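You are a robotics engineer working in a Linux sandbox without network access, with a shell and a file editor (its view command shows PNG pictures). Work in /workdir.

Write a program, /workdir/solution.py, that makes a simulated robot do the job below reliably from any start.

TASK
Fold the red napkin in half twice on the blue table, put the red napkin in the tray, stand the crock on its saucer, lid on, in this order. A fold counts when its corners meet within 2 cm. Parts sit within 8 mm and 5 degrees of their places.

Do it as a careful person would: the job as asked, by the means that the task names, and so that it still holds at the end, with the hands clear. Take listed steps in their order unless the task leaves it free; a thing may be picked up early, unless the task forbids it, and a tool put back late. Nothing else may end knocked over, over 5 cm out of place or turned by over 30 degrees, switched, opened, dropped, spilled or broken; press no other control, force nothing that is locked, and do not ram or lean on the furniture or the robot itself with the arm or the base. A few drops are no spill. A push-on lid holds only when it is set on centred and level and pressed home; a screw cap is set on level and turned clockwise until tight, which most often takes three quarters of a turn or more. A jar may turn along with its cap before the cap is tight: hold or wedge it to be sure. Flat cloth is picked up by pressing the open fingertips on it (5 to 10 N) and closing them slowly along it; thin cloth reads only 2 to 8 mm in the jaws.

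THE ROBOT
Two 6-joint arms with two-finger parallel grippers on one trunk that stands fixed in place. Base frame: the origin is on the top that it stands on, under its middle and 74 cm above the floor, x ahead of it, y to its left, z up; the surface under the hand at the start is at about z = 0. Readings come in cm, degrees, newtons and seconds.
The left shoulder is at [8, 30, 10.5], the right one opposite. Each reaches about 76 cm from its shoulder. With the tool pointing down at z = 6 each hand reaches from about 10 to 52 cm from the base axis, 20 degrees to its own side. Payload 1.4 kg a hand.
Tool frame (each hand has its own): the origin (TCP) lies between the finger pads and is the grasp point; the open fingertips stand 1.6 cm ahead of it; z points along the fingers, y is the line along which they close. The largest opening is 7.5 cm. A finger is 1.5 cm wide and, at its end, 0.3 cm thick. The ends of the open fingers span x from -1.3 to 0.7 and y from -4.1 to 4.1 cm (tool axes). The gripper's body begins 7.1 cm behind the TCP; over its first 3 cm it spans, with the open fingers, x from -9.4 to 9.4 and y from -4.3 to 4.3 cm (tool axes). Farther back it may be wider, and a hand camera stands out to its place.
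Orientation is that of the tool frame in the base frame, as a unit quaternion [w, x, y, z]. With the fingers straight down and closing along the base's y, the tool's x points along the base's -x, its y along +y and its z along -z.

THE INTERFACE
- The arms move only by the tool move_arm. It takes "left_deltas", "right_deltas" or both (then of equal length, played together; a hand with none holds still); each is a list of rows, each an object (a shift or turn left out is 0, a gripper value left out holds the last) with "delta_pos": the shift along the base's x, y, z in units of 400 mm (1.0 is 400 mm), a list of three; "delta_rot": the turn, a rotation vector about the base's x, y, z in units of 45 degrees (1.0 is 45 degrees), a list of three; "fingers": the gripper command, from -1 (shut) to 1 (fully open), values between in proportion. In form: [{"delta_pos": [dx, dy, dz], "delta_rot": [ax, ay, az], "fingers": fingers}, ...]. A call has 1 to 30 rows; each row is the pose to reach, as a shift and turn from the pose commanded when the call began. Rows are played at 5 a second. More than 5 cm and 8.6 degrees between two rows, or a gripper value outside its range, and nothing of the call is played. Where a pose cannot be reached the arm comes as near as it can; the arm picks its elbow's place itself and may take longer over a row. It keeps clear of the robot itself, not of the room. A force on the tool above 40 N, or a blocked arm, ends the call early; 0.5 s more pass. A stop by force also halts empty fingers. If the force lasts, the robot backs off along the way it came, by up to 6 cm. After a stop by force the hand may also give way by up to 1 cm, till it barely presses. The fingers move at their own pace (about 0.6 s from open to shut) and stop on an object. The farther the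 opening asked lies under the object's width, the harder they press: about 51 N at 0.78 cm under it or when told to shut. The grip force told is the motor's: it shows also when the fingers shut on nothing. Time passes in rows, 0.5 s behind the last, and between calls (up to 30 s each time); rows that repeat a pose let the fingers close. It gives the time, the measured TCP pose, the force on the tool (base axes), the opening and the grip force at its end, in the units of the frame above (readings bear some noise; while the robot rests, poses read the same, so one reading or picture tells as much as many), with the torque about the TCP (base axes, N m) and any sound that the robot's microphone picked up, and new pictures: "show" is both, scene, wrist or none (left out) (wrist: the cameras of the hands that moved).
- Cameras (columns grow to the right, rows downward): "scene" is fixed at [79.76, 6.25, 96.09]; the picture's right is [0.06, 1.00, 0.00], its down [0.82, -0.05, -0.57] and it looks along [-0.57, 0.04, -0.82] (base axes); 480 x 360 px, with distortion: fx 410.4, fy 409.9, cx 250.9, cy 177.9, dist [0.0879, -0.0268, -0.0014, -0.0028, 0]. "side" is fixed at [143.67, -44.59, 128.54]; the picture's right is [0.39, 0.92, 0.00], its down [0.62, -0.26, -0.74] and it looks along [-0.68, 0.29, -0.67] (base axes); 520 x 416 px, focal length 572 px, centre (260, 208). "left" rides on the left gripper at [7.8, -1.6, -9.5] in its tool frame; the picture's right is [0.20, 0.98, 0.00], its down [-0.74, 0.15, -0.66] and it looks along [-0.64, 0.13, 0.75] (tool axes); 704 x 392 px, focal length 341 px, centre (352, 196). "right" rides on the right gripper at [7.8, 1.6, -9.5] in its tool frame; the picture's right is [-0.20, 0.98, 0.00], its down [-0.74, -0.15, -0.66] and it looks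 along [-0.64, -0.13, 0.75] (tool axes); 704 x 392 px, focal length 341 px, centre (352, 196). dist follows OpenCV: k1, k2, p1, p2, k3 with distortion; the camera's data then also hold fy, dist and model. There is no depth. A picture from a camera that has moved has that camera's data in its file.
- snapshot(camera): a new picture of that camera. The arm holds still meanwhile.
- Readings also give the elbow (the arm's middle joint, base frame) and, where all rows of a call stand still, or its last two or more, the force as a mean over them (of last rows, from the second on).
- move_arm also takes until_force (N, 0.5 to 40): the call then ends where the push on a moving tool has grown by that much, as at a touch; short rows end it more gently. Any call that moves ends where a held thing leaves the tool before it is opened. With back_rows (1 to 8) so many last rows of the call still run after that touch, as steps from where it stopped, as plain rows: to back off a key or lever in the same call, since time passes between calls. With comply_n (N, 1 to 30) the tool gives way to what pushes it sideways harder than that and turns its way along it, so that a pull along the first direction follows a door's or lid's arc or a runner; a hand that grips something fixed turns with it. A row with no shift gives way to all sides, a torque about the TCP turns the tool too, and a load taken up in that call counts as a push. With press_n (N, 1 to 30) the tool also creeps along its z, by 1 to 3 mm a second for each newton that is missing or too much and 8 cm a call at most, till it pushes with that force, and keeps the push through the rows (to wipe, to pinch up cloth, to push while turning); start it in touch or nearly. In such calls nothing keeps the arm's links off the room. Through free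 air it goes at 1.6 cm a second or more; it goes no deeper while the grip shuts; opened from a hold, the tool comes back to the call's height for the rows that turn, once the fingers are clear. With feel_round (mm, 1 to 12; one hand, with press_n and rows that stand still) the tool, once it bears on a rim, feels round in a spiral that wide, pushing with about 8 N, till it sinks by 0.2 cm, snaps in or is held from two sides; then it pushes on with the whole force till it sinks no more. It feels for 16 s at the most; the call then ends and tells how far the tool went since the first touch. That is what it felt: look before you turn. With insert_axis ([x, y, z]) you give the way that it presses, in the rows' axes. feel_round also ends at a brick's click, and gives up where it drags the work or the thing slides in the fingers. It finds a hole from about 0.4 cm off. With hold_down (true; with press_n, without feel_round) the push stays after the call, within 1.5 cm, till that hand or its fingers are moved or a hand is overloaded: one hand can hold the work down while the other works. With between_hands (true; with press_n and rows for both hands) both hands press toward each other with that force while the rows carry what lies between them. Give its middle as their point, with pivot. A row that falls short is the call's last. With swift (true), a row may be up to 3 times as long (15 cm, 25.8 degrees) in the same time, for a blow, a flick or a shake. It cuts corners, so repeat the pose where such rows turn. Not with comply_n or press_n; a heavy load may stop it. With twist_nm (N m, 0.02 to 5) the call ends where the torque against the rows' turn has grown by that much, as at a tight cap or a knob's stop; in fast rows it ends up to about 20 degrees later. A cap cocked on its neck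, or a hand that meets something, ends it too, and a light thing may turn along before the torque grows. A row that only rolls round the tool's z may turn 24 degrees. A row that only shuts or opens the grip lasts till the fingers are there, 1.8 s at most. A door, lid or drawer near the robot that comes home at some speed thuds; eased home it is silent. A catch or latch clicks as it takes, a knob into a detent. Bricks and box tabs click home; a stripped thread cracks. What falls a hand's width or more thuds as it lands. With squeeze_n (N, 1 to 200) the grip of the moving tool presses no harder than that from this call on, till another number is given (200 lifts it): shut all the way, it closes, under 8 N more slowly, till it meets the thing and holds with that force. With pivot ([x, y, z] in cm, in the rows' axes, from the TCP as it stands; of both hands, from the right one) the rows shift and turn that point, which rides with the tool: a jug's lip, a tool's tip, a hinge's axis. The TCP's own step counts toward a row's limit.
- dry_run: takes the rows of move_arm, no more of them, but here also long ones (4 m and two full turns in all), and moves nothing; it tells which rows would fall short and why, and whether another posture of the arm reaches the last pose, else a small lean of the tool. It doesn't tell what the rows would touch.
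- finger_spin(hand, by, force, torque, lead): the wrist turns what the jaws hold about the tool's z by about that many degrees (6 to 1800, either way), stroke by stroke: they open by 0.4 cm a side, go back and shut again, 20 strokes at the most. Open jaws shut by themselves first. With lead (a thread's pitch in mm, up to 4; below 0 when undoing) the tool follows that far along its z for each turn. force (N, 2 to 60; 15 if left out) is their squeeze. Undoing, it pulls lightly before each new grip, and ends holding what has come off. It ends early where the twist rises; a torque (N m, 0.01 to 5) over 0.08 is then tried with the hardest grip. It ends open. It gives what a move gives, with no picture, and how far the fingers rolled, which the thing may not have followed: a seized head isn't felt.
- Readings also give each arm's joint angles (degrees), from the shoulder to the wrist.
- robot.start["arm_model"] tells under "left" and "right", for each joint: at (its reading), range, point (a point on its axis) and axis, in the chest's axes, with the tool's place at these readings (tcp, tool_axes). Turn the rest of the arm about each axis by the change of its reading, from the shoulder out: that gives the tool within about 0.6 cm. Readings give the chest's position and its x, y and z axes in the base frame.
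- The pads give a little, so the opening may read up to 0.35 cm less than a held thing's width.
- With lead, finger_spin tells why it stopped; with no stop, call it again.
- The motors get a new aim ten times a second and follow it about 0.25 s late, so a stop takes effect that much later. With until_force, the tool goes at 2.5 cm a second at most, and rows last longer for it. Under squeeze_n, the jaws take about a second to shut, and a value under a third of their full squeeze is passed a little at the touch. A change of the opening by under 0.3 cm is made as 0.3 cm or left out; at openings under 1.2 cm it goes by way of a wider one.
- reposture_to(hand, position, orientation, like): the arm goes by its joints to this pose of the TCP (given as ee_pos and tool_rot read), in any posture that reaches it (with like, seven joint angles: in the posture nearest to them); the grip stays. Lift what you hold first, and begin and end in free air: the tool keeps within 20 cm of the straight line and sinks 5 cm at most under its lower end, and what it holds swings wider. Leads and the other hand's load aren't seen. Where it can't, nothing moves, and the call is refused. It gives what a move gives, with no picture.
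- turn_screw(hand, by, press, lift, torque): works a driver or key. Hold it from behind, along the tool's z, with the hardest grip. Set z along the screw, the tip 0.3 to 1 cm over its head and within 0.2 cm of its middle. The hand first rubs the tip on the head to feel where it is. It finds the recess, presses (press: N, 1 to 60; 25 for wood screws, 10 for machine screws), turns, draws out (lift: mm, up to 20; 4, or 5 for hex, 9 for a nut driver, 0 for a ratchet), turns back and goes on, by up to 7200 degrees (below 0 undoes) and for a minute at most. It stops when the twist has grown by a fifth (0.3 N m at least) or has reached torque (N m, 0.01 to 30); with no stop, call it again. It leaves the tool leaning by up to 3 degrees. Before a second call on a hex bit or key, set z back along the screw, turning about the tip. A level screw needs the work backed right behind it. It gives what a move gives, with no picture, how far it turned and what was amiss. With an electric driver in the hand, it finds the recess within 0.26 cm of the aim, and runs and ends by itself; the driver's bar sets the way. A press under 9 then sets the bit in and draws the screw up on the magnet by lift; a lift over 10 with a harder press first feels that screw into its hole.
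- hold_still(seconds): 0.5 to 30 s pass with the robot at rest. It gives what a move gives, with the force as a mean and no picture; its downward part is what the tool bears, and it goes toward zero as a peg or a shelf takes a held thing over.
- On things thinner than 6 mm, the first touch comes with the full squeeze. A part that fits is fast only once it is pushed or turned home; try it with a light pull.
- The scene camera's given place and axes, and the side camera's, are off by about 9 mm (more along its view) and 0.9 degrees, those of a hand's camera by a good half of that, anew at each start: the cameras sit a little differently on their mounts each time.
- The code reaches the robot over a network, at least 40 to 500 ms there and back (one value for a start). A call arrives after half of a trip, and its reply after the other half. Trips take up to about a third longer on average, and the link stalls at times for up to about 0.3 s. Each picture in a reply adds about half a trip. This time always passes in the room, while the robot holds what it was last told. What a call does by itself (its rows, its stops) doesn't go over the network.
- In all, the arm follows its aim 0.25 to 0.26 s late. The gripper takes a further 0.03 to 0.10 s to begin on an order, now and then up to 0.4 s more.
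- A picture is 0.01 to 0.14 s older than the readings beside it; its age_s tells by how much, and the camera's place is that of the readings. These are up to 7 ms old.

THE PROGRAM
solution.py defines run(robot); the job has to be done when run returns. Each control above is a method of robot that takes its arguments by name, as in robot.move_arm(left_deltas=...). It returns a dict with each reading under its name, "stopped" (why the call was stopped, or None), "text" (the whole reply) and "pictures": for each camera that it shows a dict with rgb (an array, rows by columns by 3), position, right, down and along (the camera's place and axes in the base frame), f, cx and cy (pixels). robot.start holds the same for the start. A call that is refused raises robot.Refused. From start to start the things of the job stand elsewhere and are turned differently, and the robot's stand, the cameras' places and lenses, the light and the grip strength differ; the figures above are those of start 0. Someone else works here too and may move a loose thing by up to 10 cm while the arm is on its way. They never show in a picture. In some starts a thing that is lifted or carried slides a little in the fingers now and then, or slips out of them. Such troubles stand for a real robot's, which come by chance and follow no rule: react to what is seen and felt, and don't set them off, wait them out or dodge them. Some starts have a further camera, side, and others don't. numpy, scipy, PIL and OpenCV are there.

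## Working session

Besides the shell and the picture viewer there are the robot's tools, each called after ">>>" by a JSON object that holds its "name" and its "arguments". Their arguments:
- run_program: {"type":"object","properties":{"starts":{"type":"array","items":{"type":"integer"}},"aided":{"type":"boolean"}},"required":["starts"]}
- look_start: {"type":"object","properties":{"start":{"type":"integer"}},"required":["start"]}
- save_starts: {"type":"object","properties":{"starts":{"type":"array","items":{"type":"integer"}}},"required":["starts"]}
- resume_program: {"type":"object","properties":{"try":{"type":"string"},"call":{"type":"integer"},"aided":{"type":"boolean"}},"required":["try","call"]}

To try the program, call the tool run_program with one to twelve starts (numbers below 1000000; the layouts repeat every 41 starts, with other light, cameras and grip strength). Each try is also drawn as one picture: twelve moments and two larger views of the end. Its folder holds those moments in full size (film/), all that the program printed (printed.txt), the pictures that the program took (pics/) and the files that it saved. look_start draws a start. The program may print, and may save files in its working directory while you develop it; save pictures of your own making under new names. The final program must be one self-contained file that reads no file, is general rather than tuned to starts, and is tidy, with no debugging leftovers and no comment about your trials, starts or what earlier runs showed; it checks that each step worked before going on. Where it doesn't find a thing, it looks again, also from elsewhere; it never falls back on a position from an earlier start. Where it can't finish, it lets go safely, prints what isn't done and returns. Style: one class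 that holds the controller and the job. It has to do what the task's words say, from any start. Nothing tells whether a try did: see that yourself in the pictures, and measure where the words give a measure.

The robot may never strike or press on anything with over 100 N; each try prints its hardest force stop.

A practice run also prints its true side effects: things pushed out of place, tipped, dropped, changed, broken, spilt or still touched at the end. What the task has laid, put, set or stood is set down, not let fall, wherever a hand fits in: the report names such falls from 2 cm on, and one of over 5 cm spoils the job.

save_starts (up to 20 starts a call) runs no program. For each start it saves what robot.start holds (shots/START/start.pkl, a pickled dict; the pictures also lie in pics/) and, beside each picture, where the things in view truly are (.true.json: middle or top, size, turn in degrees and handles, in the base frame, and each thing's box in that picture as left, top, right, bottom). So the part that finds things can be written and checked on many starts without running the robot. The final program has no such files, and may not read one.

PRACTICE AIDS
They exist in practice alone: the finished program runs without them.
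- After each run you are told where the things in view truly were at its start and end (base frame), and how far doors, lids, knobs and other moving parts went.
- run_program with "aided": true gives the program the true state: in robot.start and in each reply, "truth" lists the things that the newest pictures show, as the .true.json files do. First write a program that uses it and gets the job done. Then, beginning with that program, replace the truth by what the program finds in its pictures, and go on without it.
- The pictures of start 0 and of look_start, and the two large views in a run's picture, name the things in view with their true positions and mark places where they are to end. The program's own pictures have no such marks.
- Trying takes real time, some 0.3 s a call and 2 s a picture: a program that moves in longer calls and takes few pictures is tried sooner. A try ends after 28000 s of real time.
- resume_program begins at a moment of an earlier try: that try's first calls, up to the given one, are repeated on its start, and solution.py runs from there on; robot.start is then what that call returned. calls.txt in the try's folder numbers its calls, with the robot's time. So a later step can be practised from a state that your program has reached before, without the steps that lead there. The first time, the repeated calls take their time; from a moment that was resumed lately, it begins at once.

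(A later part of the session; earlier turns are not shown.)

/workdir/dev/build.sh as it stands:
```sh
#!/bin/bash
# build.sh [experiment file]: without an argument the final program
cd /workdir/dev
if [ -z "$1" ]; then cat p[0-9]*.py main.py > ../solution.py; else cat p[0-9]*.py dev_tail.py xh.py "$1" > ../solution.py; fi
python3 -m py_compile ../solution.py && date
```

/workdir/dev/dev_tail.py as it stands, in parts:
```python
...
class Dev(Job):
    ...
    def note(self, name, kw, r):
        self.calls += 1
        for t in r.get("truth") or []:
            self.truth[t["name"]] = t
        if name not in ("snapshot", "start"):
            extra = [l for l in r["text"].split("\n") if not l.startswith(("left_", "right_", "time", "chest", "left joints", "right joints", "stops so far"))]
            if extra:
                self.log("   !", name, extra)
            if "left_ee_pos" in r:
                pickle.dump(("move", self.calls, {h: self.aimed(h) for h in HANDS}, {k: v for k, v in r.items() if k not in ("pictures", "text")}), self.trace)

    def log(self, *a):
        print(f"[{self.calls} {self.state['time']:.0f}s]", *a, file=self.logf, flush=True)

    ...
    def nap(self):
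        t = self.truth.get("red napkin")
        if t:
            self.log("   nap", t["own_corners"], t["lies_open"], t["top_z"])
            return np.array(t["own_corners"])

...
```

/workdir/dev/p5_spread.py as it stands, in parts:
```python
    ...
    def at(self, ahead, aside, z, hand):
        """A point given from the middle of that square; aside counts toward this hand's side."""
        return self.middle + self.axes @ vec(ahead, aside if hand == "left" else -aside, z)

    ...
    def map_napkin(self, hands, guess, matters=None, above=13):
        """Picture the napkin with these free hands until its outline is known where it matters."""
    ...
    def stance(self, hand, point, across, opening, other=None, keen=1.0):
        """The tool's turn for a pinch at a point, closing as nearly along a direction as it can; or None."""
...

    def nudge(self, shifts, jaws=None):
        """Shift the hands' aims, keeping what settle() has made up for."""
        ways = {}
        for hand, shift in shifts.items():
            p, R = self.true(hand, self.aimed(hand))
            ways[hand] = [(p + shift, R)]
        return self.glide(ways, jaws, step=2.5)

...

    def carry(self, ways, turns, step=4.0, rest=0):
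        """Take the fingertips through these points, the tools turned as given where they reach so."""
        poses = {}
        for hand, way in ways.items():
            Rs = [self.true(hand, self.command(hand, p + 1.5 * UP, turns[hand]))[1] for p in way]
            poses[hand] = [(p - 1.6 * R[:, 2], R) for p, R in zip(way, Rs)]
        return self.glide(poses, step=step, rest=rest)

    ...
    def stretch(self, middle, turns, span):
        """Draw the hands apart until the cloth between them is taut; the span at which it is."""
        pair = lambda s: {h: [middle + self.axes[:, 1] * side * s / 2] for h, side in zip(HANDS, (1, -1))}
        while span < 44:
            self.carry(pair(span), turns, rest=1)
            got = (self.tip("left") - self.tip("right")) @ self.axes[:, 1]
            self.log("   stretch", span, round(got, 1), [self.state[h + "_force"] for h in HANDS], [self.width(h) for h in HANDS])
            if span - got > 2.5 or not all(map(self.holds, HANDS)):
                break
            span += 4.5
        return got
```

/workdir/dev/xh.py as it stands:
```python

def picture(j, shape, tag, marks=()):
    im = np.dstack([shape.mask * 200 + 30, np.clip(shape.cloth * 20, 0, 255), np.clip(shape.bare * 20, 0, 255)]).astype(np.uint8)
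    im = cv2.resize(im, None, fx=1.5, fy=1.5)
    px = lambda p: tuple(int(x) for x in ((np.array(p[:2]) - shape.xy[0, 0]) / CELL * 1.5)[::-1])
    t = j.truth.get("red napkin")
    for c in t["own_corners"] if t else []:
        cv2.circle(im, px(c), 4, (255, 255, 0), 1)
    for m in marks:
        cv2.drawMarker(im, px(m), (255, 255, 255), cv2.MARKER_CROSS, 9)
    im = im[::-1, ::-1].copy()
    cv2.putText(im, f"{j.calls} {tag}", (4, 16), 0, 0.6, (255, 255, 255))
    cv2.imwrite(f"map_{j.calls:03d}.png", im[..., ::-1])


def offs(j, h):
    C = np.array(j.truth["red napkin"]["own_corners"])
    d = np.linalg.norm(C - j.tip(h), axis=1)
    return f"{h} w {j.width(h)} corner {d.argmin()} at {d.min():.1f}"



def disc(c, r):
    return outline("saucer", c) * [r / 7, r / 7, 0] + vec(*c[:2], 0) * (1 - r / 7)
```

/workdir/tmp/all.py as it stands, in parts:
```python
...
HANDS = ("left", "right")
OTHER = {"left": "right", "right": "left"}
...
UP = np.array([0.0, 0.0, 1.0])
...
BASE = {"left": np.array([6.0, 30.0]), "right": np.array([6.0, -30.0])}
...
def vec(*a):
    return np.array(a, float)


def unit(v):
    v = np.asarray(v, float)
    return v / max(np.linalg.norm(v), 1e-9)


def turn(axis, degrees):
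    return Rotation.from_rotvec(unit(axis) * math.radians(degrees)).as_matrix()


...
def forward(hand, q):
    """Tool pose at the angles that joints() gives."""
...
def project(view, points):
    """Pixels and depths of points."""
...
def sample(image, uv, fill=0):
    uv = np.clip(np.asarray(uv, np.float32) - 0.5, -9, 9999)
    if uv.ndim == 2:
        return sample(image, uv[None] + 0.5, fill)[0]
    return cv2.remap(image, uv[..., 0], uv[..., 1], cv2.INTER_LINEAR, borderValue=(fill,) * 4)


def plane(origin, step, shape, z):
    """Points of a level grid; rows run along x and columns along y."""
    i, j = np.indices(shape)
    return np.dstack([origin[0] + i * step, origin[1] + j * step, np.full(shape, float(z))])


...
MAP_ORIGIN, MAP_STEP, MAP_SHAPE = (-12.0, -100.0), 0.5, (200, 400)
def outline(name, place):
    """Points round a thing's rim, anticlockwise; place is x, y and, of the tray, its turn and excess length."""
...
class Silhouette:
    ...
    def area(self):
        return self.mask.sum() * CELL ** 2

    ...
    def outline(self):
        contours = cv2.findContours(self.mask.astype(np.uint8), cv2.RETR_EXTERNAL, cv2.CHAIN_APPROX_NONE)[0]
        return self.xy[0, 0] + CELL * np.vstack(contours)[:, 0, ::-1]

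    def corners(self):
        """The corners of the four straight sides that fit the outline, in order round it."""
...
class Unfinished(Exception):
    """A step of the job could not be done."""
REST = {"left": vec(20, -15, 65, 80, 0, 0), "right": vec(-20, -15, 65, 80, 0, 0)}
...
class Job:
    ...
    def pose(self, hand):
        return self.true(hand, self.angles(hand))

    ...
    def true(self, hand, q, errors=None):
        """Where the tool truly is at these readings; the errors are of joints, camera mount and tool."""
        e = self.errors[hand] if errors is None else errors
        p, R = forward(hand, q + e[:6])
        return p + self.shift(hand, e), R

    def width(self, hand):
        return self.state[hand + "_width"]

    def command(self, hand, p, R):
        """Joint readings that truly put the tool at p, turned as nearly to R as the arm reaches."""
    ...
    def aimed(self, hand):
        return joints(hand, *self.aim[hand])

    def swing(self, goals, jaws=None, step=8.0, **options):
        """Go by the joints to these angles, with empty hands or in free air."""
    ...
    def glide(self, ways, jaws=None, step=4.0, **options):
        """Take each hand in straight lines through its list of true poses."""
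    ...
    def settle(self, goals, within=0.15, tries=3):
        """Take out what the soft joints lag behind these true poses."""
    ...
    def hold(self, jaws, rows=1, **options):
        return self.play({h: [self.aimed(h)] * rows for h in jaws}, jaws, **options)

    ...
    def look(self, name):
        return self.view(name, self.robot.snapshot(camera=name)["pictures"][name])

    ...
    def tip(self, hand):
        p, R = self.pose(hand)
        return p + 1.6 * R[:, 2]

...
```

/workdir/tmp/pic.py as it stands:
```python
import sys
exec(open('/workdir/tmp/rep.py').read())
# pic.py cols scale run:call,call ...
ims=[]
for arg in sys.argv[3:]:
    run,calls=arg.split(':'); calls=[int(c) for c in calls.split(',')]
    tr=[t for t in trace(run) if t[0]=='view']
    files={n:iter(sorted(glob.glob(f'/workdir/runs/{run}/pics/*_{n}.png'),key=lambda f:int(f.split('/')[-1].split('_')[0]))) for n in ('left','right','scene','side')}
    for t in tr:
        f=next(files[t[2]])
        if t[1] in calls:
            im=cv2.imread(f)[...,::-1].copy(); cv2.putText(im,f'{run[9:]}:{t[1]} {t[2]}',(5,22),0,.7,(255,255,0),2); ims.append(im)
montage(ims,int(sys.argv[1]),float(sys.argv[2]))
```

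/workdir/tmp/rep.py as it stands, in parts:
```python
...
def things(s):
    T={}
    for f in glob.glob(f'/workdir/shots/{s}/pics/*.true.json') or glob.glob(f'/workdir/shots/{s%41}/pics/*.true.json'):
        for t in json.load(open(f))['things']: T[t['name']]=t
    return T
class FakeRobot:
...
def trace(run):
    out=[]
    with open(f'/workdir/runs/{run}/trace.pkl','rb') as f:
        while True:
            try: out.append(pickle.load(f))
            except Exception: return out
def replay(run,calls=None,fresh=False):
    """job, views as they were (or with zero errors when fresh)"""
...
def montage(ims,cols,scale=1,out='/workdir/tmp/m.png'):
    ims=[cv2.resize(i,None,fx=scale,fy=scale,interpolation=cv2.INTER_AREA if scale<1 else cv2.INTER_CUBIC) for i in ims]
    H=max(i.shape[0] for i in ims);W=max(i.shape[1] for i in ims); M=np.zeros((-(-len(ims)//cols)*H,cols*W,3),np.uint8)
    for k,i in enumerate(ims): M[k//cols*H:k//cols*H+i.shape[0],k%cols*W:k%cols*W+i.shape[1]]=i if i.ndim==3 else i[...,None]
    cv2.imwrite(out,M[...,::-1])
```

View /workdir/tmp/m.png

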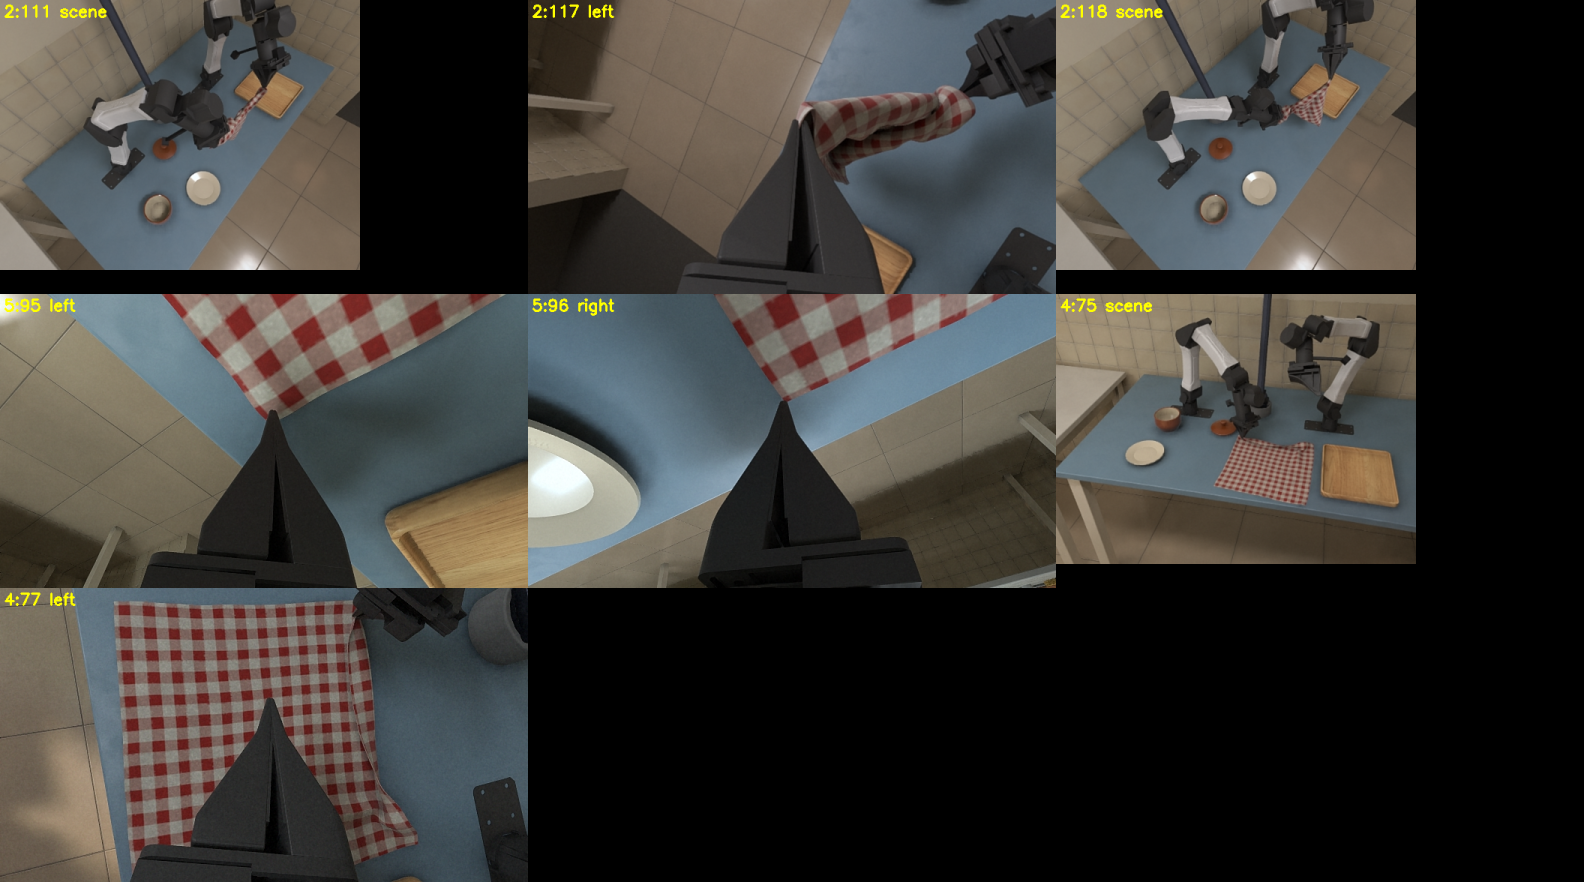

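```bash
cd /workdir; cat > tmp/pin.py <<'E'
import sys,re
exec(open('/workdir/tmp/rep.py').read())
rows=[]
for d in sorted(glob.glob(f'/workdir/runs/{sys.argv[1]}_start*')):
    run=d.split('/')[-1]; T=trace(run); j=None; M={}
    for t in T:
        if t[0]=='view': j=j or Job(FakeRobot(t[4])); j.errors=t[5]
        else: M[t[1]]=t
    for l in open(d+'/log.txt'):
        m=re.match(r'\[(\d+) .*TAKE (\w+) (\d) .*(left|right) w ([\d.]+) corner \d at ([\d.]+)',l)
        if m and int(m[1])-2 in M and int(m[1]) in M:
            c,h=int(m[1]),m[4]; j.state=M[c-2][3]; tip=j.tip(h); F=M[c-2][3][h+'_force'][2]; F2=M[c-1][3][h+'_force'][2]
            rows.append((round(np.linalg.norm(tip[:2]-BASE[h])),F,F2,round(tip[2],2),round(math.degrees(math.acos(-j.pose(h)[1][2,2]))),M[c-1][3][h+'_width'],float(m[5]),m[2],m[3],run[9:]))
for r in sorted(rows): print(*r,end=' | ')
E
python3 tmp/pin.py 011; for s in 4 5 22 21 2 11; do echo; echo $s; sed -n 72,86p runs/011_start$s/calls.txt | cut -c1-22 | tr '\n' ';'; done
```

```text
24 12.0 10.8 0.06 1 0.27 0.27 side0 0 13 | 24 12.7 11.9 0.14 1 0.26 0.23 side1 0 18 | 25 -0.7 1.8 0.16 1 0.2 0.2 side0 0 0 | 26 12.8 10.7 0.39 1 0.31 0.29 heap 0 1 | 26 13.3 12.8 0.26 15 0.0 0.0 side0 0 18 | 26 13.7 12.9 0.41 20 0.18 0.18 side0 1 18 | 27 10.0 10.3 0.15 1 0.22 0.22 heap 0 5 | 29 12.1 9.4 0.45 0 0.19 0.19 heap 0 2 | 30 -2.8 -1.9 15.94 25 0.0 0.0 side2 0 18 | 30 11.4 8.2 0.25 0 0.23 0.23 heap 0 13 | 31 10.2 10.4 0.18 1 0.29 0.27 heap 0 22 | 31 11.5 8.6 0.43 1 0.18 0.18 heap 0 18 | 32 10.0 8.6 0.26 1 0.36 0.24 heap 0 4 | 34 11.4 10.8 0.34 1 0.62 0.29 heap 0 3 | 34 12.1 10.9 0.5 0 0.23 0.23 heap 0 21 | 35 0.4 -0.5 0.04 1 0.16 0.16 side0 0 1 | 35 6.9 6.7 0.16 1 0.3 0.3 side3 1 0 | 35 7.5 8.3 0.1 10 0.0 0.0 side2 0 3 | 35 10.6 9.0 0.09 10 0.17 0.17 side2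 1 3 | 36 6.8 7.2 0.16 0 0.0 0.0 side3 0 0 | 36 7.6 6.9 -0.06 0 0.12 0.12 side0 0 3 | 36 10.1 9.4 0.31 1 0.23 0.23 tip 0 21 | 37 1.0 0.0 0.03 1 0.16 0.16 side2 0 1 | 37 5.6 5.6 -0.14 1 0.18 0.18 side3 0 22 | 37 8.5 7.3 0.42 30 0.21 0.21 side2 1 18 | 37 9.0 8.7 0.04 1 0.19 0.19 side0 0 4 | 37 10.3 6.8 0.28 1 0.2 0.2 tip 0 22 | 38 2.0 3.8 -0.1 1 0.18 0.18 side0 1 22 | 38 6.3 7.1 0.12 1 0.19 0.19 side0 1 2 | 38 8.8 8.1 0.41 25 0.19 0.19 side2 0 2 | 38 9.1 7.7 0.0 1 0.23 0.19 side3 0 13 | 39 4.1 3.4 -0.1 1 0.16 0.0 side0 0 22 | 39 6.1 7.5 0.09 0 0.17 0.0 side0 0 2 | 39 7.0 7.4 0.02 1 0.5 0.23 side3 0 1 | 39 8.9 7.4 0.03 1 0.15 0.15 side1 0 0 | 40 3.1 4.6 -0.11 0 0.0 0.0 side3 1 2 | 40 3.1 5.9 -0.07 1 0.19 0.19 side3 0 3 | 40 7.0 7.8 -0.01 0 0.19 0.19 side1 0 13 | 41 3.4 4.2 -0.14 1 0.0 0.0 side3 0 2 | 41 8.1 9.1 0.41 15 0.41 0.17 side3 0 21 | 41 10.2 8.6 0.32 1 0.17 0.15 heap 0 0 | 42 4.3 3.9 -0.06 0 0.17 0.17 side1 0 3 | 42 4.7 7.1 0.09 1 0.21 0.19 tip 0 11 | 42 5.4 5.2 0.1 15 0.17 0.17 side2 0 22 | 42 6.4 3.3 -0.04 1 0.22 0.2 side1 0 1 | 42 7.6 4.6 0.58 0 0.17 0.17 tip 0 4 | 42 7.6 4.9 -0.04 0 0.16 0.16 side0 0 5 | 43 9.4 7.5 0.41 0 0.19 0.19 tip 0 5 | 44 3.1 5.0 -0.01 1 0.23 0.23 side2 0 13 | 44 8.5 5.1 0.29 0 0.46 0.34 heap 1 11 | 44 9.7 7.3 0.3 1 0.14 0.0 heap 0 11 | 45 2.0 5.3 0.09 0 0.18 0.18 side3 0 18 | 45 6.1 6.7 0.23 15 0.21 0.21 side0 0 11 | 45 6.4 3.2 -0.07 0 0.18 0.18 side1 0 22 | 45 7.3 5.9 0.03 1 0.23 0.21 side1 0 2 | 45 7.5 7.3 0.17 1 0.2 0.2 side2 0 21 | 45 8.4 7.6 0.25 1 0.19 0.19 tip 0 2 | 45 8.6 4.2 0.35 1 0.19 0.19 tip 0 3 | 46 5.9 3.2 -0.01 1 0.17 0.17 side2 0 0 | 46 9.7 7.9 0.25 5 0.14 0.14 side0 0 21 | 47 7.7 7.4 0.27 4 0.25 0.23 tip 0 0 | 48 7.0 5.8 0.48 10 0.17 0.17 heap 0 34 | 51 8.5 5.3 0.61 15 0.17 0.17 tip 0 34 | 51 10.2 6.4 0.26 20 0.22 0.22 side3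 0 11 | 52 6.9 4.1 0.43 15 0.15 0.15 tip 0 13 | 55 6.3 5.9 0.44 31 0.26 0.21 side2 0 11 | 58 3.2 2.9 0.6 40 0.22 0.21 side1 0 11 | 60 4.8 3.2 1.58 43 0.27 0.2 tip 0 1 | 61 5.8 5.7 0.89 41 0.17 0.17 side1 0 21 | 62 4.8 4.3 0.95 42 0.21 0.21 tip 0 18 | 
4
72 126.4 s move_arm;73 128.8 s move_arm;74 128.9 s snapshot;75 129.2 s snapshot;76 133.3 s move_arm;77 133.4 s snapshot;78 134.7 s move_arm;79 135.7 s move_arm;80 138.4 s move_arm;81 138.5 s snapshot;82 138.9 s snapshot;83 140.8 s move_arm;84 140.9 s snapshot;85 144.7 s move_arm;86 144.9 s snapshot;
5
72 145.7 s move_arm;73 147.2 s move_arm;74 148.8 s move_arm;75 150.9 s move_arm;76 151.6 s snapshot;77 152.5 s snapshot;78 154.6 s move_arm;79 156.0 s move_arm;80 159.0 s move_arm;81 159.5 s snapshot;82 160.6 s snapshot;83 164.7 s move_arm;84 165.2 s snapshot;85 169.1 s move_arm;86 171.5 s move_arm;
22
72 118.2 s move_arm;73 119.2 s move_arm;74 119.3 s snapshot;75 121.7 s move_arm;76 125.6 s move_arm;77 126.7 s move_arm;78 127.7 s move_arm;79 130.2 s move_arm;80 130.3 s snapshot;81 130.7 s snapshot;82 134.2 s move_arm;83 135.4 s move_arm;84 136.3 s move_arm;85 137.2 s move_arm;86 139.2 s move_arm;
21
72 119.3 s move_arm;73 119.5 s snapshot;74 119.8 s snapshot;75 122.5 s move_arm;76 123.8 s move_arm;77 124.7 s move_arm;78 125.7 s move_arm;79 127.8 s move_arm;80 128.9 s move_arm;81 132.2 s move_arm;82 133.3 s move_arm;83 134.4 s move_arm;84 134.5 s snapshot;85 137.1 s move_arm;86 141.1 s move_arm;
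2
72 128.7 s move_arm;73 129.9 s move_arm;74 130.2 s snapshot;75 133.1 s move_arm;76 137.2 s move_arm;77 138.4 s move_arm;78 139.6 s move_arm;79 142.4 s move_arm;80 142.7 s snapshot;81 143.3 s snapshot;82 147.6 s move_arm;83 149.0 s move_arm;84 150.3 s move_arm;85 151.3 s move_arm;86 158.2 s move_arm;
11
72 126.0 s move_arm;73 127.0 s move_arm;74 127.2 s snapshot;75 129.6 s move_arm;76 133.4 s move_arm;77 134.9 s move_arm;78 135.9 s move_arm;79 138.1 s move_arm;80 138.2 s snapshot;81 138.5 s snapshot;82 141.6 s move_arm;83 142.8 s move_arm;84 143.7 s move_arm;85 144.7 s move_arm;86 151.1 s move_arm;
```

```bash
cd /workdir; python3 - <<'E'
import re
p='dev/p5_spread.py'; s=open(p).read()
a=s.index('    def nudge('); b=s.index('    def carry(')
s=s[:a]+'''    def nudge(self, shifts, step=2.5, **options):
        """Shift the hands' aims, keeping what settle() has made up for."""
        ways = {}
        for hand, shift in shifts.items():
            p, R = self.true(hand, self.aimed(hand))
            ways[hand] = [(p + shift, R)]
        return self.glide(ways, step=step, **options)

    def tip(self, hand):
        p, R = self.pose(hand)
        return p + 1.6 * R[:, 2]

    def pinch(self, grips, opening, level=0.0):
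        """Press the open fingertips on the cloth at each hand's point and turn, shut them slowly and lift."""
        above = lambda z: {h: (vec(*xy, level + z) - 1.6 * R[:, 2], R) for h, (xy, R) in grips.items()}
        self.swing({h: self.command(h, *pose) for h, pose in above(9).items()}, {h: opening for h in grips})
        self.glide({h: [pose] for h, pose in above(1.5).items()}, step=3.0)
        self.settle(above(1.5), within=0.3, tries=1)
        press = {h: 0.2 + 0.023 * np.linalg.norm(xy - BASE[h]) for h, (xy, R) in grips.items()}
        self.nudge({h: (level - press[h] - self.tip(h)[2]) * UP for h in grips}, step=0.7)
        widths = np.r_[np.linspace(opening, 1.3, math.ceil((opening - 1.3) / 1.5) + 1)[1:], 0]
        self.hold({h: widths for h in grips}, len(widths))
        spots = {h: self.tip(h) for h in grips}
        self.nudge({h: (3 + press[h]) * UP for h in grips})
        return spots

    def holds(self, hand):
        return self.width(hand) > 0.04

    def let_go(self, hands, opening=4.0):
        """Open, draw the fingers up and make sure that no cloth has stayed on them."""
        low = {h: self.pose(h) for h in hands}
        for attempt in range(4):
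            self.hold({h: opening for h in hands})
            self.glide({h: [(low[h][0] + 8 * UP, low[h][1])] for h in hands}, step=3.0)
            self.hold({h: 0 for h in hands})
            hands = [h for h in hands if self.holds(h)]
            if not hands:
                return
            self.glide({h: [low[h]] for h in hands}, step=3.0)
            opening = (1.5, 7.5, 4.0, 4.0)[attempt]
        raise Unfinished("the napkin clings to a finger")

'''+s[b:]
s=s.replace('''            self.log("   stretch", span, round(got, 1), [self.state[h + "_force"] for h in HANDS], [self.width(h) for h in HANDS])\n''','')
open(p,'w').write(s)
E
cat > tmp/mkres.py <<'E'
"""mkres.py run:call ... -> dev/res.py with what the program knew at those moments"""
import sys,re,base64,zlib
exec(open('/workdir/tmp/rep.py').read())
out={}
for k,arg in enumerate(sys.argv[1:]):
    run,call=arg.split(':'); call=int(call); T=trace(run)
    v=[t for t in T if t[0]=='view' and t[1]<=call][-1]; m=[t for t in T if t[0]=='move' and t[1]==call][0]
    z=[t for t in T if t[0]=='zone' and t[1]<=call]
    if z: zone=z[-1][2]
    else:
        l=[l for l in open(f'/workdir/runs/{run}/log.txt') if ' zone ' in l][0]; g=re.search(r'zone \[(.*)\] ([-\d.]+) (\w+)',l)
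        zone=dict(middle=vec(*map(float,g[1].split())),axes=turn(UP,float(g[2])),near=g[3],far=OTHER[g[3]])
    L=lambda d:{k:(x.tolist() if hasattr(x,'tolist') else x) for k,x in d.items()}
    top=zone.pop('top',None)
    out[(round(m[3]['time'],1),round(m[3]['left_ee_pos'][0]))]=dict(k=k,name=arg,errors=L(v[5]),places=L(v[6]),aim=L(m[2]),zone=L(zone),top=None if top is None else base64.b64encode(zlib.compress(top.tobytes())).decode())
open('/workdir/dev/res.py','w').write('\nRESUME = '+repr(out)+'\n')
E
cat >> dev/xh.py <<'E'


def disc(c, r):
    return outline("saucer", c) * [r / 7, r / 7, 0] + vec(*c[:2], 0) * (1 - r / 7)


def resume(j):
    import base64, zlib
    key = min(RESUME, key=lambda k: abs(k[0] - j.state["time"]) + abs(k[1] - j.state["left_ee_pos"][0]))
    d = RESUME[key]
    j.errors = {k: np.array(v) for k, v in d["errors"].items()}
    j.places = {k: None if v is None else np.array(v) for k, v in d["places"].items()}
    j.aim = {h: forward(h, np.array(q)) for h, q in d["aim"].items()}
    j.jaws = {h: 0.0 if j.width(h) < 1.2 else j.width(h) for h in HANDS}
    for k, v in d["zone"].items():
        setattr(j, k, np.array(v) if isinstance(v, list) else v)
    if d["top"]:
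        j.top = np.frombuffer(zlib.decompress(base64.b64decode(d["top"])), np.uint8).reshape(MAP_SHAPE).copy()
    j.log("resume", d["name"], d["k"])
    return d["k"]
E
sed -i 's/dev_tail.py xh.py "\$1"/dev_tail.py res.py xh.py "$1"/' dev/build.sh
cat > dev/x7.py <<'E'


def experiment(j):
    k = resume(j)
    N, F = j.near, j.far
    for h in HANDS:
        if j.holds(h): j.let_go([h])
    shape = j.map_napkin([F, N], disc(j.middle, 19)); box = shape.corners(); picture(j, shape, "end", box); j.nap()
    order = lambda box: {(h, u): box[np.argmax((box - box.mean(0)) @ (j.at(u, 1, 0, h) - j.middle)[:2])] for h in HANDS for u in (-1, 1)}
    truth = lambda: np.array(j.truth["red napkin"]["own_corners"])
    box = truth()[:, :2]
    K = order(box)
    j.swing(dict(REST))
    grips, goals = {}, {}
    opening = (4.5, 6.0)[k % 2]
    for h, variant in zip(HANDS, ((0, 1), (2, 0))[k % 2]):
        ahead, side = unit(K[h, 1] - K[h, -1]), unit(K[OTHER[h], -1] - K[h, -1])
        u, v, across = [(1.2, 1.2, ahead + side), (2.0, 2.0, ahead + side), (1.0, 1.2, ahead)][variant]
        p = K[h, -1] + u * ahead + v * side
        goals[h] = K[h, 1] - u * ahead + v * side
        grips[h] = (p, j.stance(h, p, unit(across), opening, keen=3))
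        j.log("stance", h, variant, opening, grips[h][1][:, 1], grips[h][1][:, 2], unit(across))
    spots = j.pinch(grips, opening)
    j.look("left"); j.look("right"); j.look("scene")
    j.log("TAKE fold", spots, offs(j, "left"), offs(j, "right")); j.nap()
    arc = ((0.15, 7), (0.4, 12), (0.65, 11), (0.9, 4.5))
    ways = {h: [vec(*(spots[h][:2] + (goals[h] - spots[h][:2]) * s), z) for s, z in arc + ((1, 1.5),)] for h in HANDS}
    j.carry(ways, {h: grips[h][1] for h in HANDS}, step=2.5)
    j.settle({h: (ways[h][-1] - 1.6 * j.pose(h)[1][:, 2], j.true(h, j.aimed(h))[1]) for h in HANDS}, tries=2)
    j.log("placed", [j.tip(h) for h in HANDS], [w[-1] for w in ways.values()]); j.nap(); j.look("left"); j.look("right")
    j.let_go(HANDS, 3.0); j.look("left"); j.look("right"); j.nap()
    shape = j.map_napkin([F, N], disc(j.at(7, 0, 0, F), 16)); box = shape.corners(); picture(j, shape, "fold1", box)
    j.log("FOLD1", shape.area(), np.round(box, 1).tolist()); j.nap()
    j.swing({F: REST[F]})
    K = order(box)
    a, b = (0.55 * K[h, 1] + 0.45 * K[h, -1] for h in HANDS)
    way = unit(b - a)
    inset, opening = 1.5, 6.0
    R = j.stance(N, a + inset * way, way, opening, keen=3)
    spot = j.pinch({N: (a + inset * way, R)}, opening)[N]
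    j.look(N)
    j.log("TAKE fold2", spot, R[:, 1], R[:, 2], j.width(N)); j.nap()
    goal = b - inset * way
    path = [vec(*(spot[:2] + (goal - spot[:2]) * s), z) for s, z in arc + ((1, 2.0),)]
    j.carry({N: path[:3]}, {N: R}, step=2.5); j.nap(); j.look("scene"); j.look(N)
    j.carry({N: path[3:]}, {N: R}, step=2.0)
    j.settle({N: (path[-1] - 1.6 * j.pose(N)[1][:, 2], j.true(N, j.aimed(N))[1])}, tries=2)
    j.log("placed", j.tip(N), path[-1]); j.nap(); j.look(N)
    j.let_go([N], 3.0); j.nap()
    shape = j.map_napkin([N, F], disc((b + box.mean(0)) / 2, 11)); box = shape.corners(); picture(j, shape, "fold2", box)
    j.log("FOLD2", shape.area(), np.round(box, 1).tolist()); j.nap()
E
python3 tmp/mkres.py 011_start5:83 011_start5:80 && dev/build.sh x7.py
```

```text
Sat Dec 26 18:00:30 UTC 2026
```

>>> {"name": "resume_program", "arguments": {"try": "011_start5", "call": 83, "aided": true}}

```text
start 5: the program ran to its end; ended at 265 s after 54 calls; force stops 0; side effects: none; picture: runs/012_start5/film.png
truly, at the start (base frame, cm): red napkin middle [26.1, 16.1, 2.2], its own corners [[32.9, 12.7, 0.1], [28.5, 21.2, 0.1], [17.0, 20.6, 0.1], [26.4, 9.6, 0.5]], 19% lying open; blue table top [19.5, 15.0, 0.0], turned 90.0 degrees; tray tray top [38.0, 50.0, 0.6], turned 90.0 degrees; saucer middle [46.5, -22.5, 0.8], turned 110.0 degrees; soup crock middle [24.8, -24.3, 3.3], turned 168.0 degrees; crock lid middle [15.5, -9.5, 2.0], turned -3.0 degrees; tray middle [38.0, 50.0, 1.1], turned 90.0 degrees
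truly, at the end (base frame, cm): red napkin middle [47.7, -1.0, 0.8], its own corners [[54.7, -5.4, 0.1], [50.1, -2.4, 0.2], [52.8, -10.2, 0.3], [52.6, -9.7, 1.2]], 24% lying open; blue table top [19.5, 15.0, 0.0], turned 90.0 degrees; tray tray top [38.0, 50.0, 0.6], turned 90.0 degrees; saucer middle [46.5, -22.5, 0.8], turned 110.0 degrees; soup crock middle [24.8, -24.3, 3.3], turned 168.0 degrees; crock lid middle [15.5, -9.5, 2.0], turned -3.0 degrees
```

>>> {"name": "resume_program", "arguments": {"try": "011_start5", "call": 80, "aided": true}}

```text
start 5: the program ran to its end; ended at 251 s after 53 calls; force stops 0; side effects: none; picture: runs/013_start5/film.png
truly, at the start (base frame, cm): red napkin middle [26.1, 16.1, 2.2], its own corners [[32.9, 12.7, 0.1], [28.5, 21.2, 0.1], [17.0, 20.6, 0.1], [26.4, 9.6, 0.5]], 19% lying open; blue table top [19.5, 15.0, 0.0], turned 90.0 degrees; tray tray top [38.0, 50.0, 0.6], turned 90.0 degrees; saucer middle [46.5, -22.5, 0.8], turned 110.0 degrees; soup crock middle [24.8, -24.3, 3.3], turned 168.0 degrees; crock lid middle [15.5, -9.5, 2.0], turned -3.0 degrees; tray middle [38.0, 50.0, 1.1], turned 90.0 degrees
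truly, at the end (base frame, cm): red napkin middle [49.0, -1.1, 0.7], its own corners [[55.2, -4.5, 0.1], [49.6, -4.6, 0.3], [58.0, -9.2, -2.6], [54.0, -8.6, 2.0]], 27% lying open; blue table top [19.5, 15.0, 0.0], turned 90.0 degrees; tray tray top [38.0, 50.0, 0.6], turned 90.0 degrees; saucer middle [46.5, -22.5, 0.8], turned 110.0 degrees; soup crock middle [24.8, -24.3, 3.3], turned 168.0 degrees; crock lid middle [15.5, -9.5, 2.0], turned -3.0 degrees
```

```bash
cd /workdir; ls runs | tail -3; for d in $(ls -d runs/* | tail -2); do cut -c1-220 $d/log.txt; done
```

```text
011_start5
012_start5
013_start5
[0 165s] resume 011_start5:83 0
[5 170s]    nap [[51.8, -6.8, 0.1], [21.9, -3.6, 0.9], [22.3, 25.5, 0.5], [53.5, 24.8, 0.1]] 0.98 1.0
[6 174s] stance left 0 4.5 [-0.69  0.72  0.  ] [ 0.  0. -1.] [ 0.69 -0.72]
[6 174s] stance right 1 4.5 [-0.75 -0.66  0.  ] [ 0.  0. -1.] [0.75 0.66]
[15 196s] TAKE fold {'left': array([23.88, 23.69, -0.06]), 'right': array([24.72, -0.86,  0.39])} left w 0.19 corner 2 at 0.3 right w 0.26 corner 1 at 0.4
[15 196s]    nap [[50.9, -6.4, 0.1], [24.1, -1.5, 1.7], [23.3, 24.1, 2.4], [51.5, 24.9, 0.1]] 0.92 4.0
[18 205s] placed [array([52.14, 23.11,  1.51]), array([50.7 , -3.56,  1.46])] [array([52.28, 23.63,  1.5 ]), array([49.84, -4.59,  1.5 ])]
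[18 205s]    nap [[54.5, -6.5, 0.1], [50.6, -3.4, 1.2], [52.4, 23.0, 1.6], [50.2, 24.5, 0.1]] 0.43 2.8
[25 212s]    nap [[54.5, -6.4, 0.1], [49.8, -3.5, 0.2], [51.5, 24.3, 1.9], [50.1, 24.6, 0.1]] 0.44 2.4
[32 224s] FOLD1 443.1875 [[37.4, 23.1], [41.6, -8.9], [53.7, -7.4], [53.2, 24.9]]
[32 224s]    nap [[54.5, -6.4, 0.1], [49.8, -3.5, 0.2], [51.5, 24.3, 1.9], [50.1, 24.6, 0.1]] 0.44 2.4
[39 242s] TAKE fold2 [46.35 22.17 -0.11] [-0.07  1.    0.  ] [ 0.  0. -1.] 0.42
[39 242s]    nap [[54.4, -4.7, 0.1], [49.5, -1.6, 0.2], [51.6, 23.4, 6.1], [49.9, 23.6, 2.8]] 0.4 6.1
[40 246s]    nap [[54.4, -4.7, 0.1], [49.5, -1.7, 0.2], [50.4, 3.3, 14.6], [50.9, 4.9, 12.2]] 0.22 15.2
[45 252s] placed [48.23 -6.67  1.87] [48.15 -6.57  2.  ]
[45 252s]    nap [[54.7, -5.4, 0.1], [50.1, -2.5, 0.2], [51.4, -6.6, 5.1], [52.2, -5.4, 2.4]] 0.19 5.4
[49 258s]    nap [[54.7, -5.4, 0.1], [50.1, -2.4, 0.2], [52.8, -10.2, 0.3], [52.6, -9.7, 1.2]] 0.24 3.3
[54 264s] FOLD2 258.25 [[40.5, -10.0], [56.6, -10.4], [56.8, 6.5], [39.9, 8.1]]
[54 264s]    nap [[54.7, -5.4, 0.1], [50.1, -2.4, 0.2], [52.8, -10.2, 0.3], [52.6, -9.7, 1.2]] 0.24 3.3
[54 264s] real 402
[0 159s] resume 011_start5:80 1
[5 166s]    nap [[51.8, -6.8, 0.1], [21.9, -3.6, 0.9], [22.3, 25.5, 0.5], [53.5, 24.8, 0.1]] 0.98 1.0
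[6 171s] stance left 2 6.0 [ 1.   -0.02  0.  ] [ 0.  0. -1.] [ 1.   -0.02]
[6 171s] stance right 0 6.0 [-0.75 -0.66  0.  ] [ 0.  0. -1.] [0.75 0.66]
[15 188s] TAKE fold {'left': array([24.06, 24.12, -0.07]), 'right': array([24.19, -1.6 ,  0.39])} left w 0.22 corner 2 at 1.4 right w 0.26 corner 1 at 0.2
[15 188s]    nap [[51.0, -6.3, 0.1], [23.3, -2.5, 2.2], [23.5, 25.7, 2.6], [51.2, 25.1, 0.1]] 0.92 4.0
[18 197s] placed [array([52.57, 23.13,  1.21]), array([51.79, -4.46,  1.32])] [array([52.48, 23.62,  1.5 ]), array([50.62, -5.47,  1.5 ])]
[18 197s]    nap [[55.3, -6.4, 0.1], [51.5, -4.4, 1.6], [52.7, 24.4, 1.4], [50.2, 24.5, 0.1]] 0.44 3.0
[25 203s]    nap [[55.3, -6.3, 0.1], [49.2, -5.5, 0.7], [52.2, 24.3, 0.5], [50.1, 24.6, 0.1]] 0.45 2.0
[30 212s] FOLD1 437.0 [[37.8, 23.0], [42.7, -9.3], [55.0, -7.0], [52.8, 24.7]]
[30 212s]    nap [[55.3, -6.3, 0.1], [49.2, -5.5, 0.7], [52.2, 24.3, 0.5], [50.1, 24.6, 0.1]] 0.45 2.0
[38 228s] TAKE fold2 [46.21 22.31 -0.08] [-0.11  0.99  0.  ] [ 0.  0. -1.] 0.29
[38 228s]    nap [[55.0, -4.0, 0.1], [49.1, -2.8, 0.7], [52.7, 26.9, 3.1], [49.9, 23.6, 2.7]] 0.43 5.0
[39 232s]    nap [[55.0, -4.0, 0.1], [49.0, -2.9, 0.6], [53.8, 7.9, 13.1], [51.8, 5.0, 12.0]] 0.23 14.1
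[44 238s] placed [49.54 -6.66  2.02] [49.3  -6.56  2.  ]
[44 238s]    nap [[55.2, -4.5, 0.1], [49.7, -4.6, 0.3], [54.7, -2.1, 3.1], [53.4, -5.2, 2.5]] 0.21 4.7
[48 244s]    nap [[55.2, -4.5, 0.1], [49.6, -4.6, 0.3], [58.0, -9.2, -2.6], [54.0, -8.6, 2.0]] 0.27 3.0
[53 250s] FOLD2 302.3125 [[40.4, 7.1], [42.7, -11.0], [61.9, -10.2], [55.7, 7.7]]
[53 250s]    nap [[55.2, -4.5, 0.1], [49.6, -4.6, 0.3], [58.0, -9.2, -2.6], [54.0, -8.6, 2.0]] 0.27 3.0
[53 250s] real 296
```

```bash
cd /workdir; rm -f tmp/m.png; python3 tmp/pic.py 4 0.62 012_start5:13,14,15,19,20,24,25,27,30,32,39,41,42,46,51,54
```

```text
(no output)
```

View /workdir/tmp/m.png

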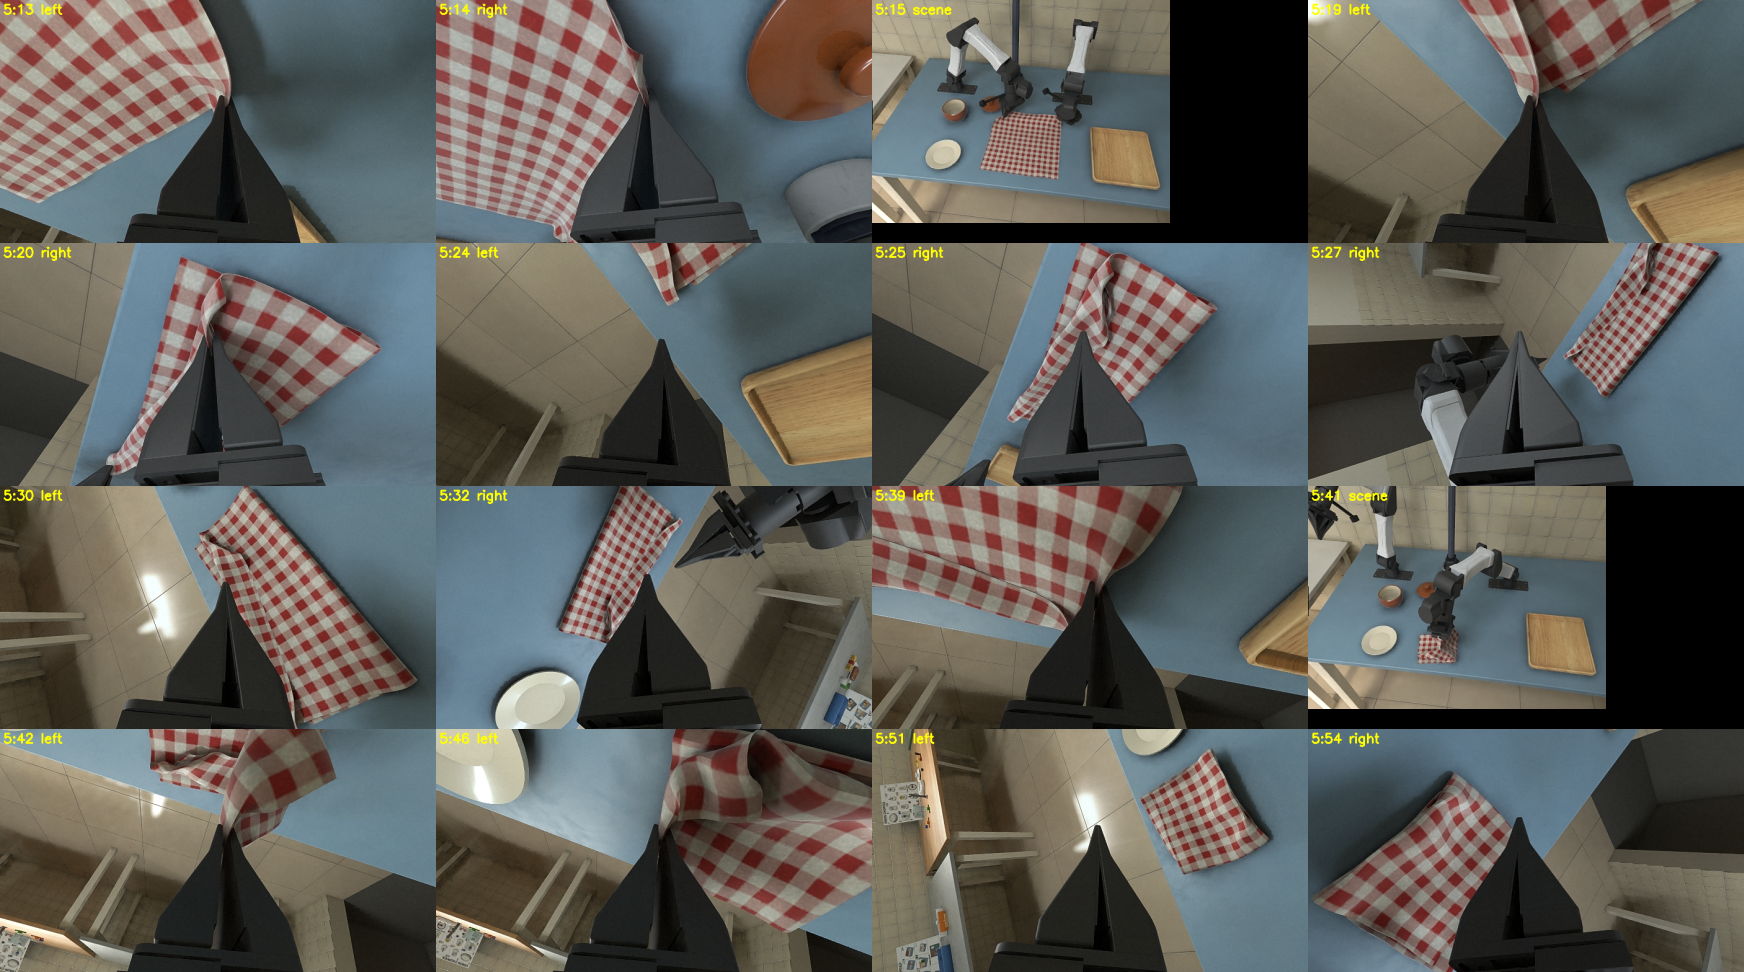

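```bash
cd /workdir; python3 - <<'E'
exec(open('/workdir/tmp/rep.py').read())
print(things(5)['red napkin']); print(things(0)['red napkin'].get('size'), things(21)['red napkin'].get('size'))
ims=[]
for run,calls in (('011_start5',(81,84)),('011_start4',(77,)),('012_start5',(30,32,51))):
    try: j,V=replay(run,calls)
    except Exception as e: print(run,e); continue
    for v in V:
        c=np.array(v['truth']['red napkin']['own_corners']); P=plane(vec(57,30),-0.08,(520,520),0.2)
        uv,_=project(v,P); im=sample(v['rgb'],uv)*sample(v['free'],uv)[...,None]
        for k,p in enumerate(c): 
            q=tuple(int(x) for x in ((vec(57,30)-p[:2])/0.08)[::-1]); cv2.circle(im,q,4,(0,255,0),1); cv2.putText(im,str(k),q,0,.6,(255,255,0))
        ims.append(im)
montage(ims,3)
E
```

```text
{'name': 'red napkin', 'centre': [26.1, 16.1, 2.2], 'corners': [[17.0, 20.6, 0.1], [21.8, 6.1, 0.4], [33.6, 14.0, 0.6], [31.0, 23.3, 1.1]], 'top_z': 6.8, 'own_corners': [[32.9, 12.7, 0.1], [28.5, 21.2, 0.1], [17.0, 20.6, 0.1], [26.4, 9.6, 0.5]], 'lies_open': 0.19}
None None
```

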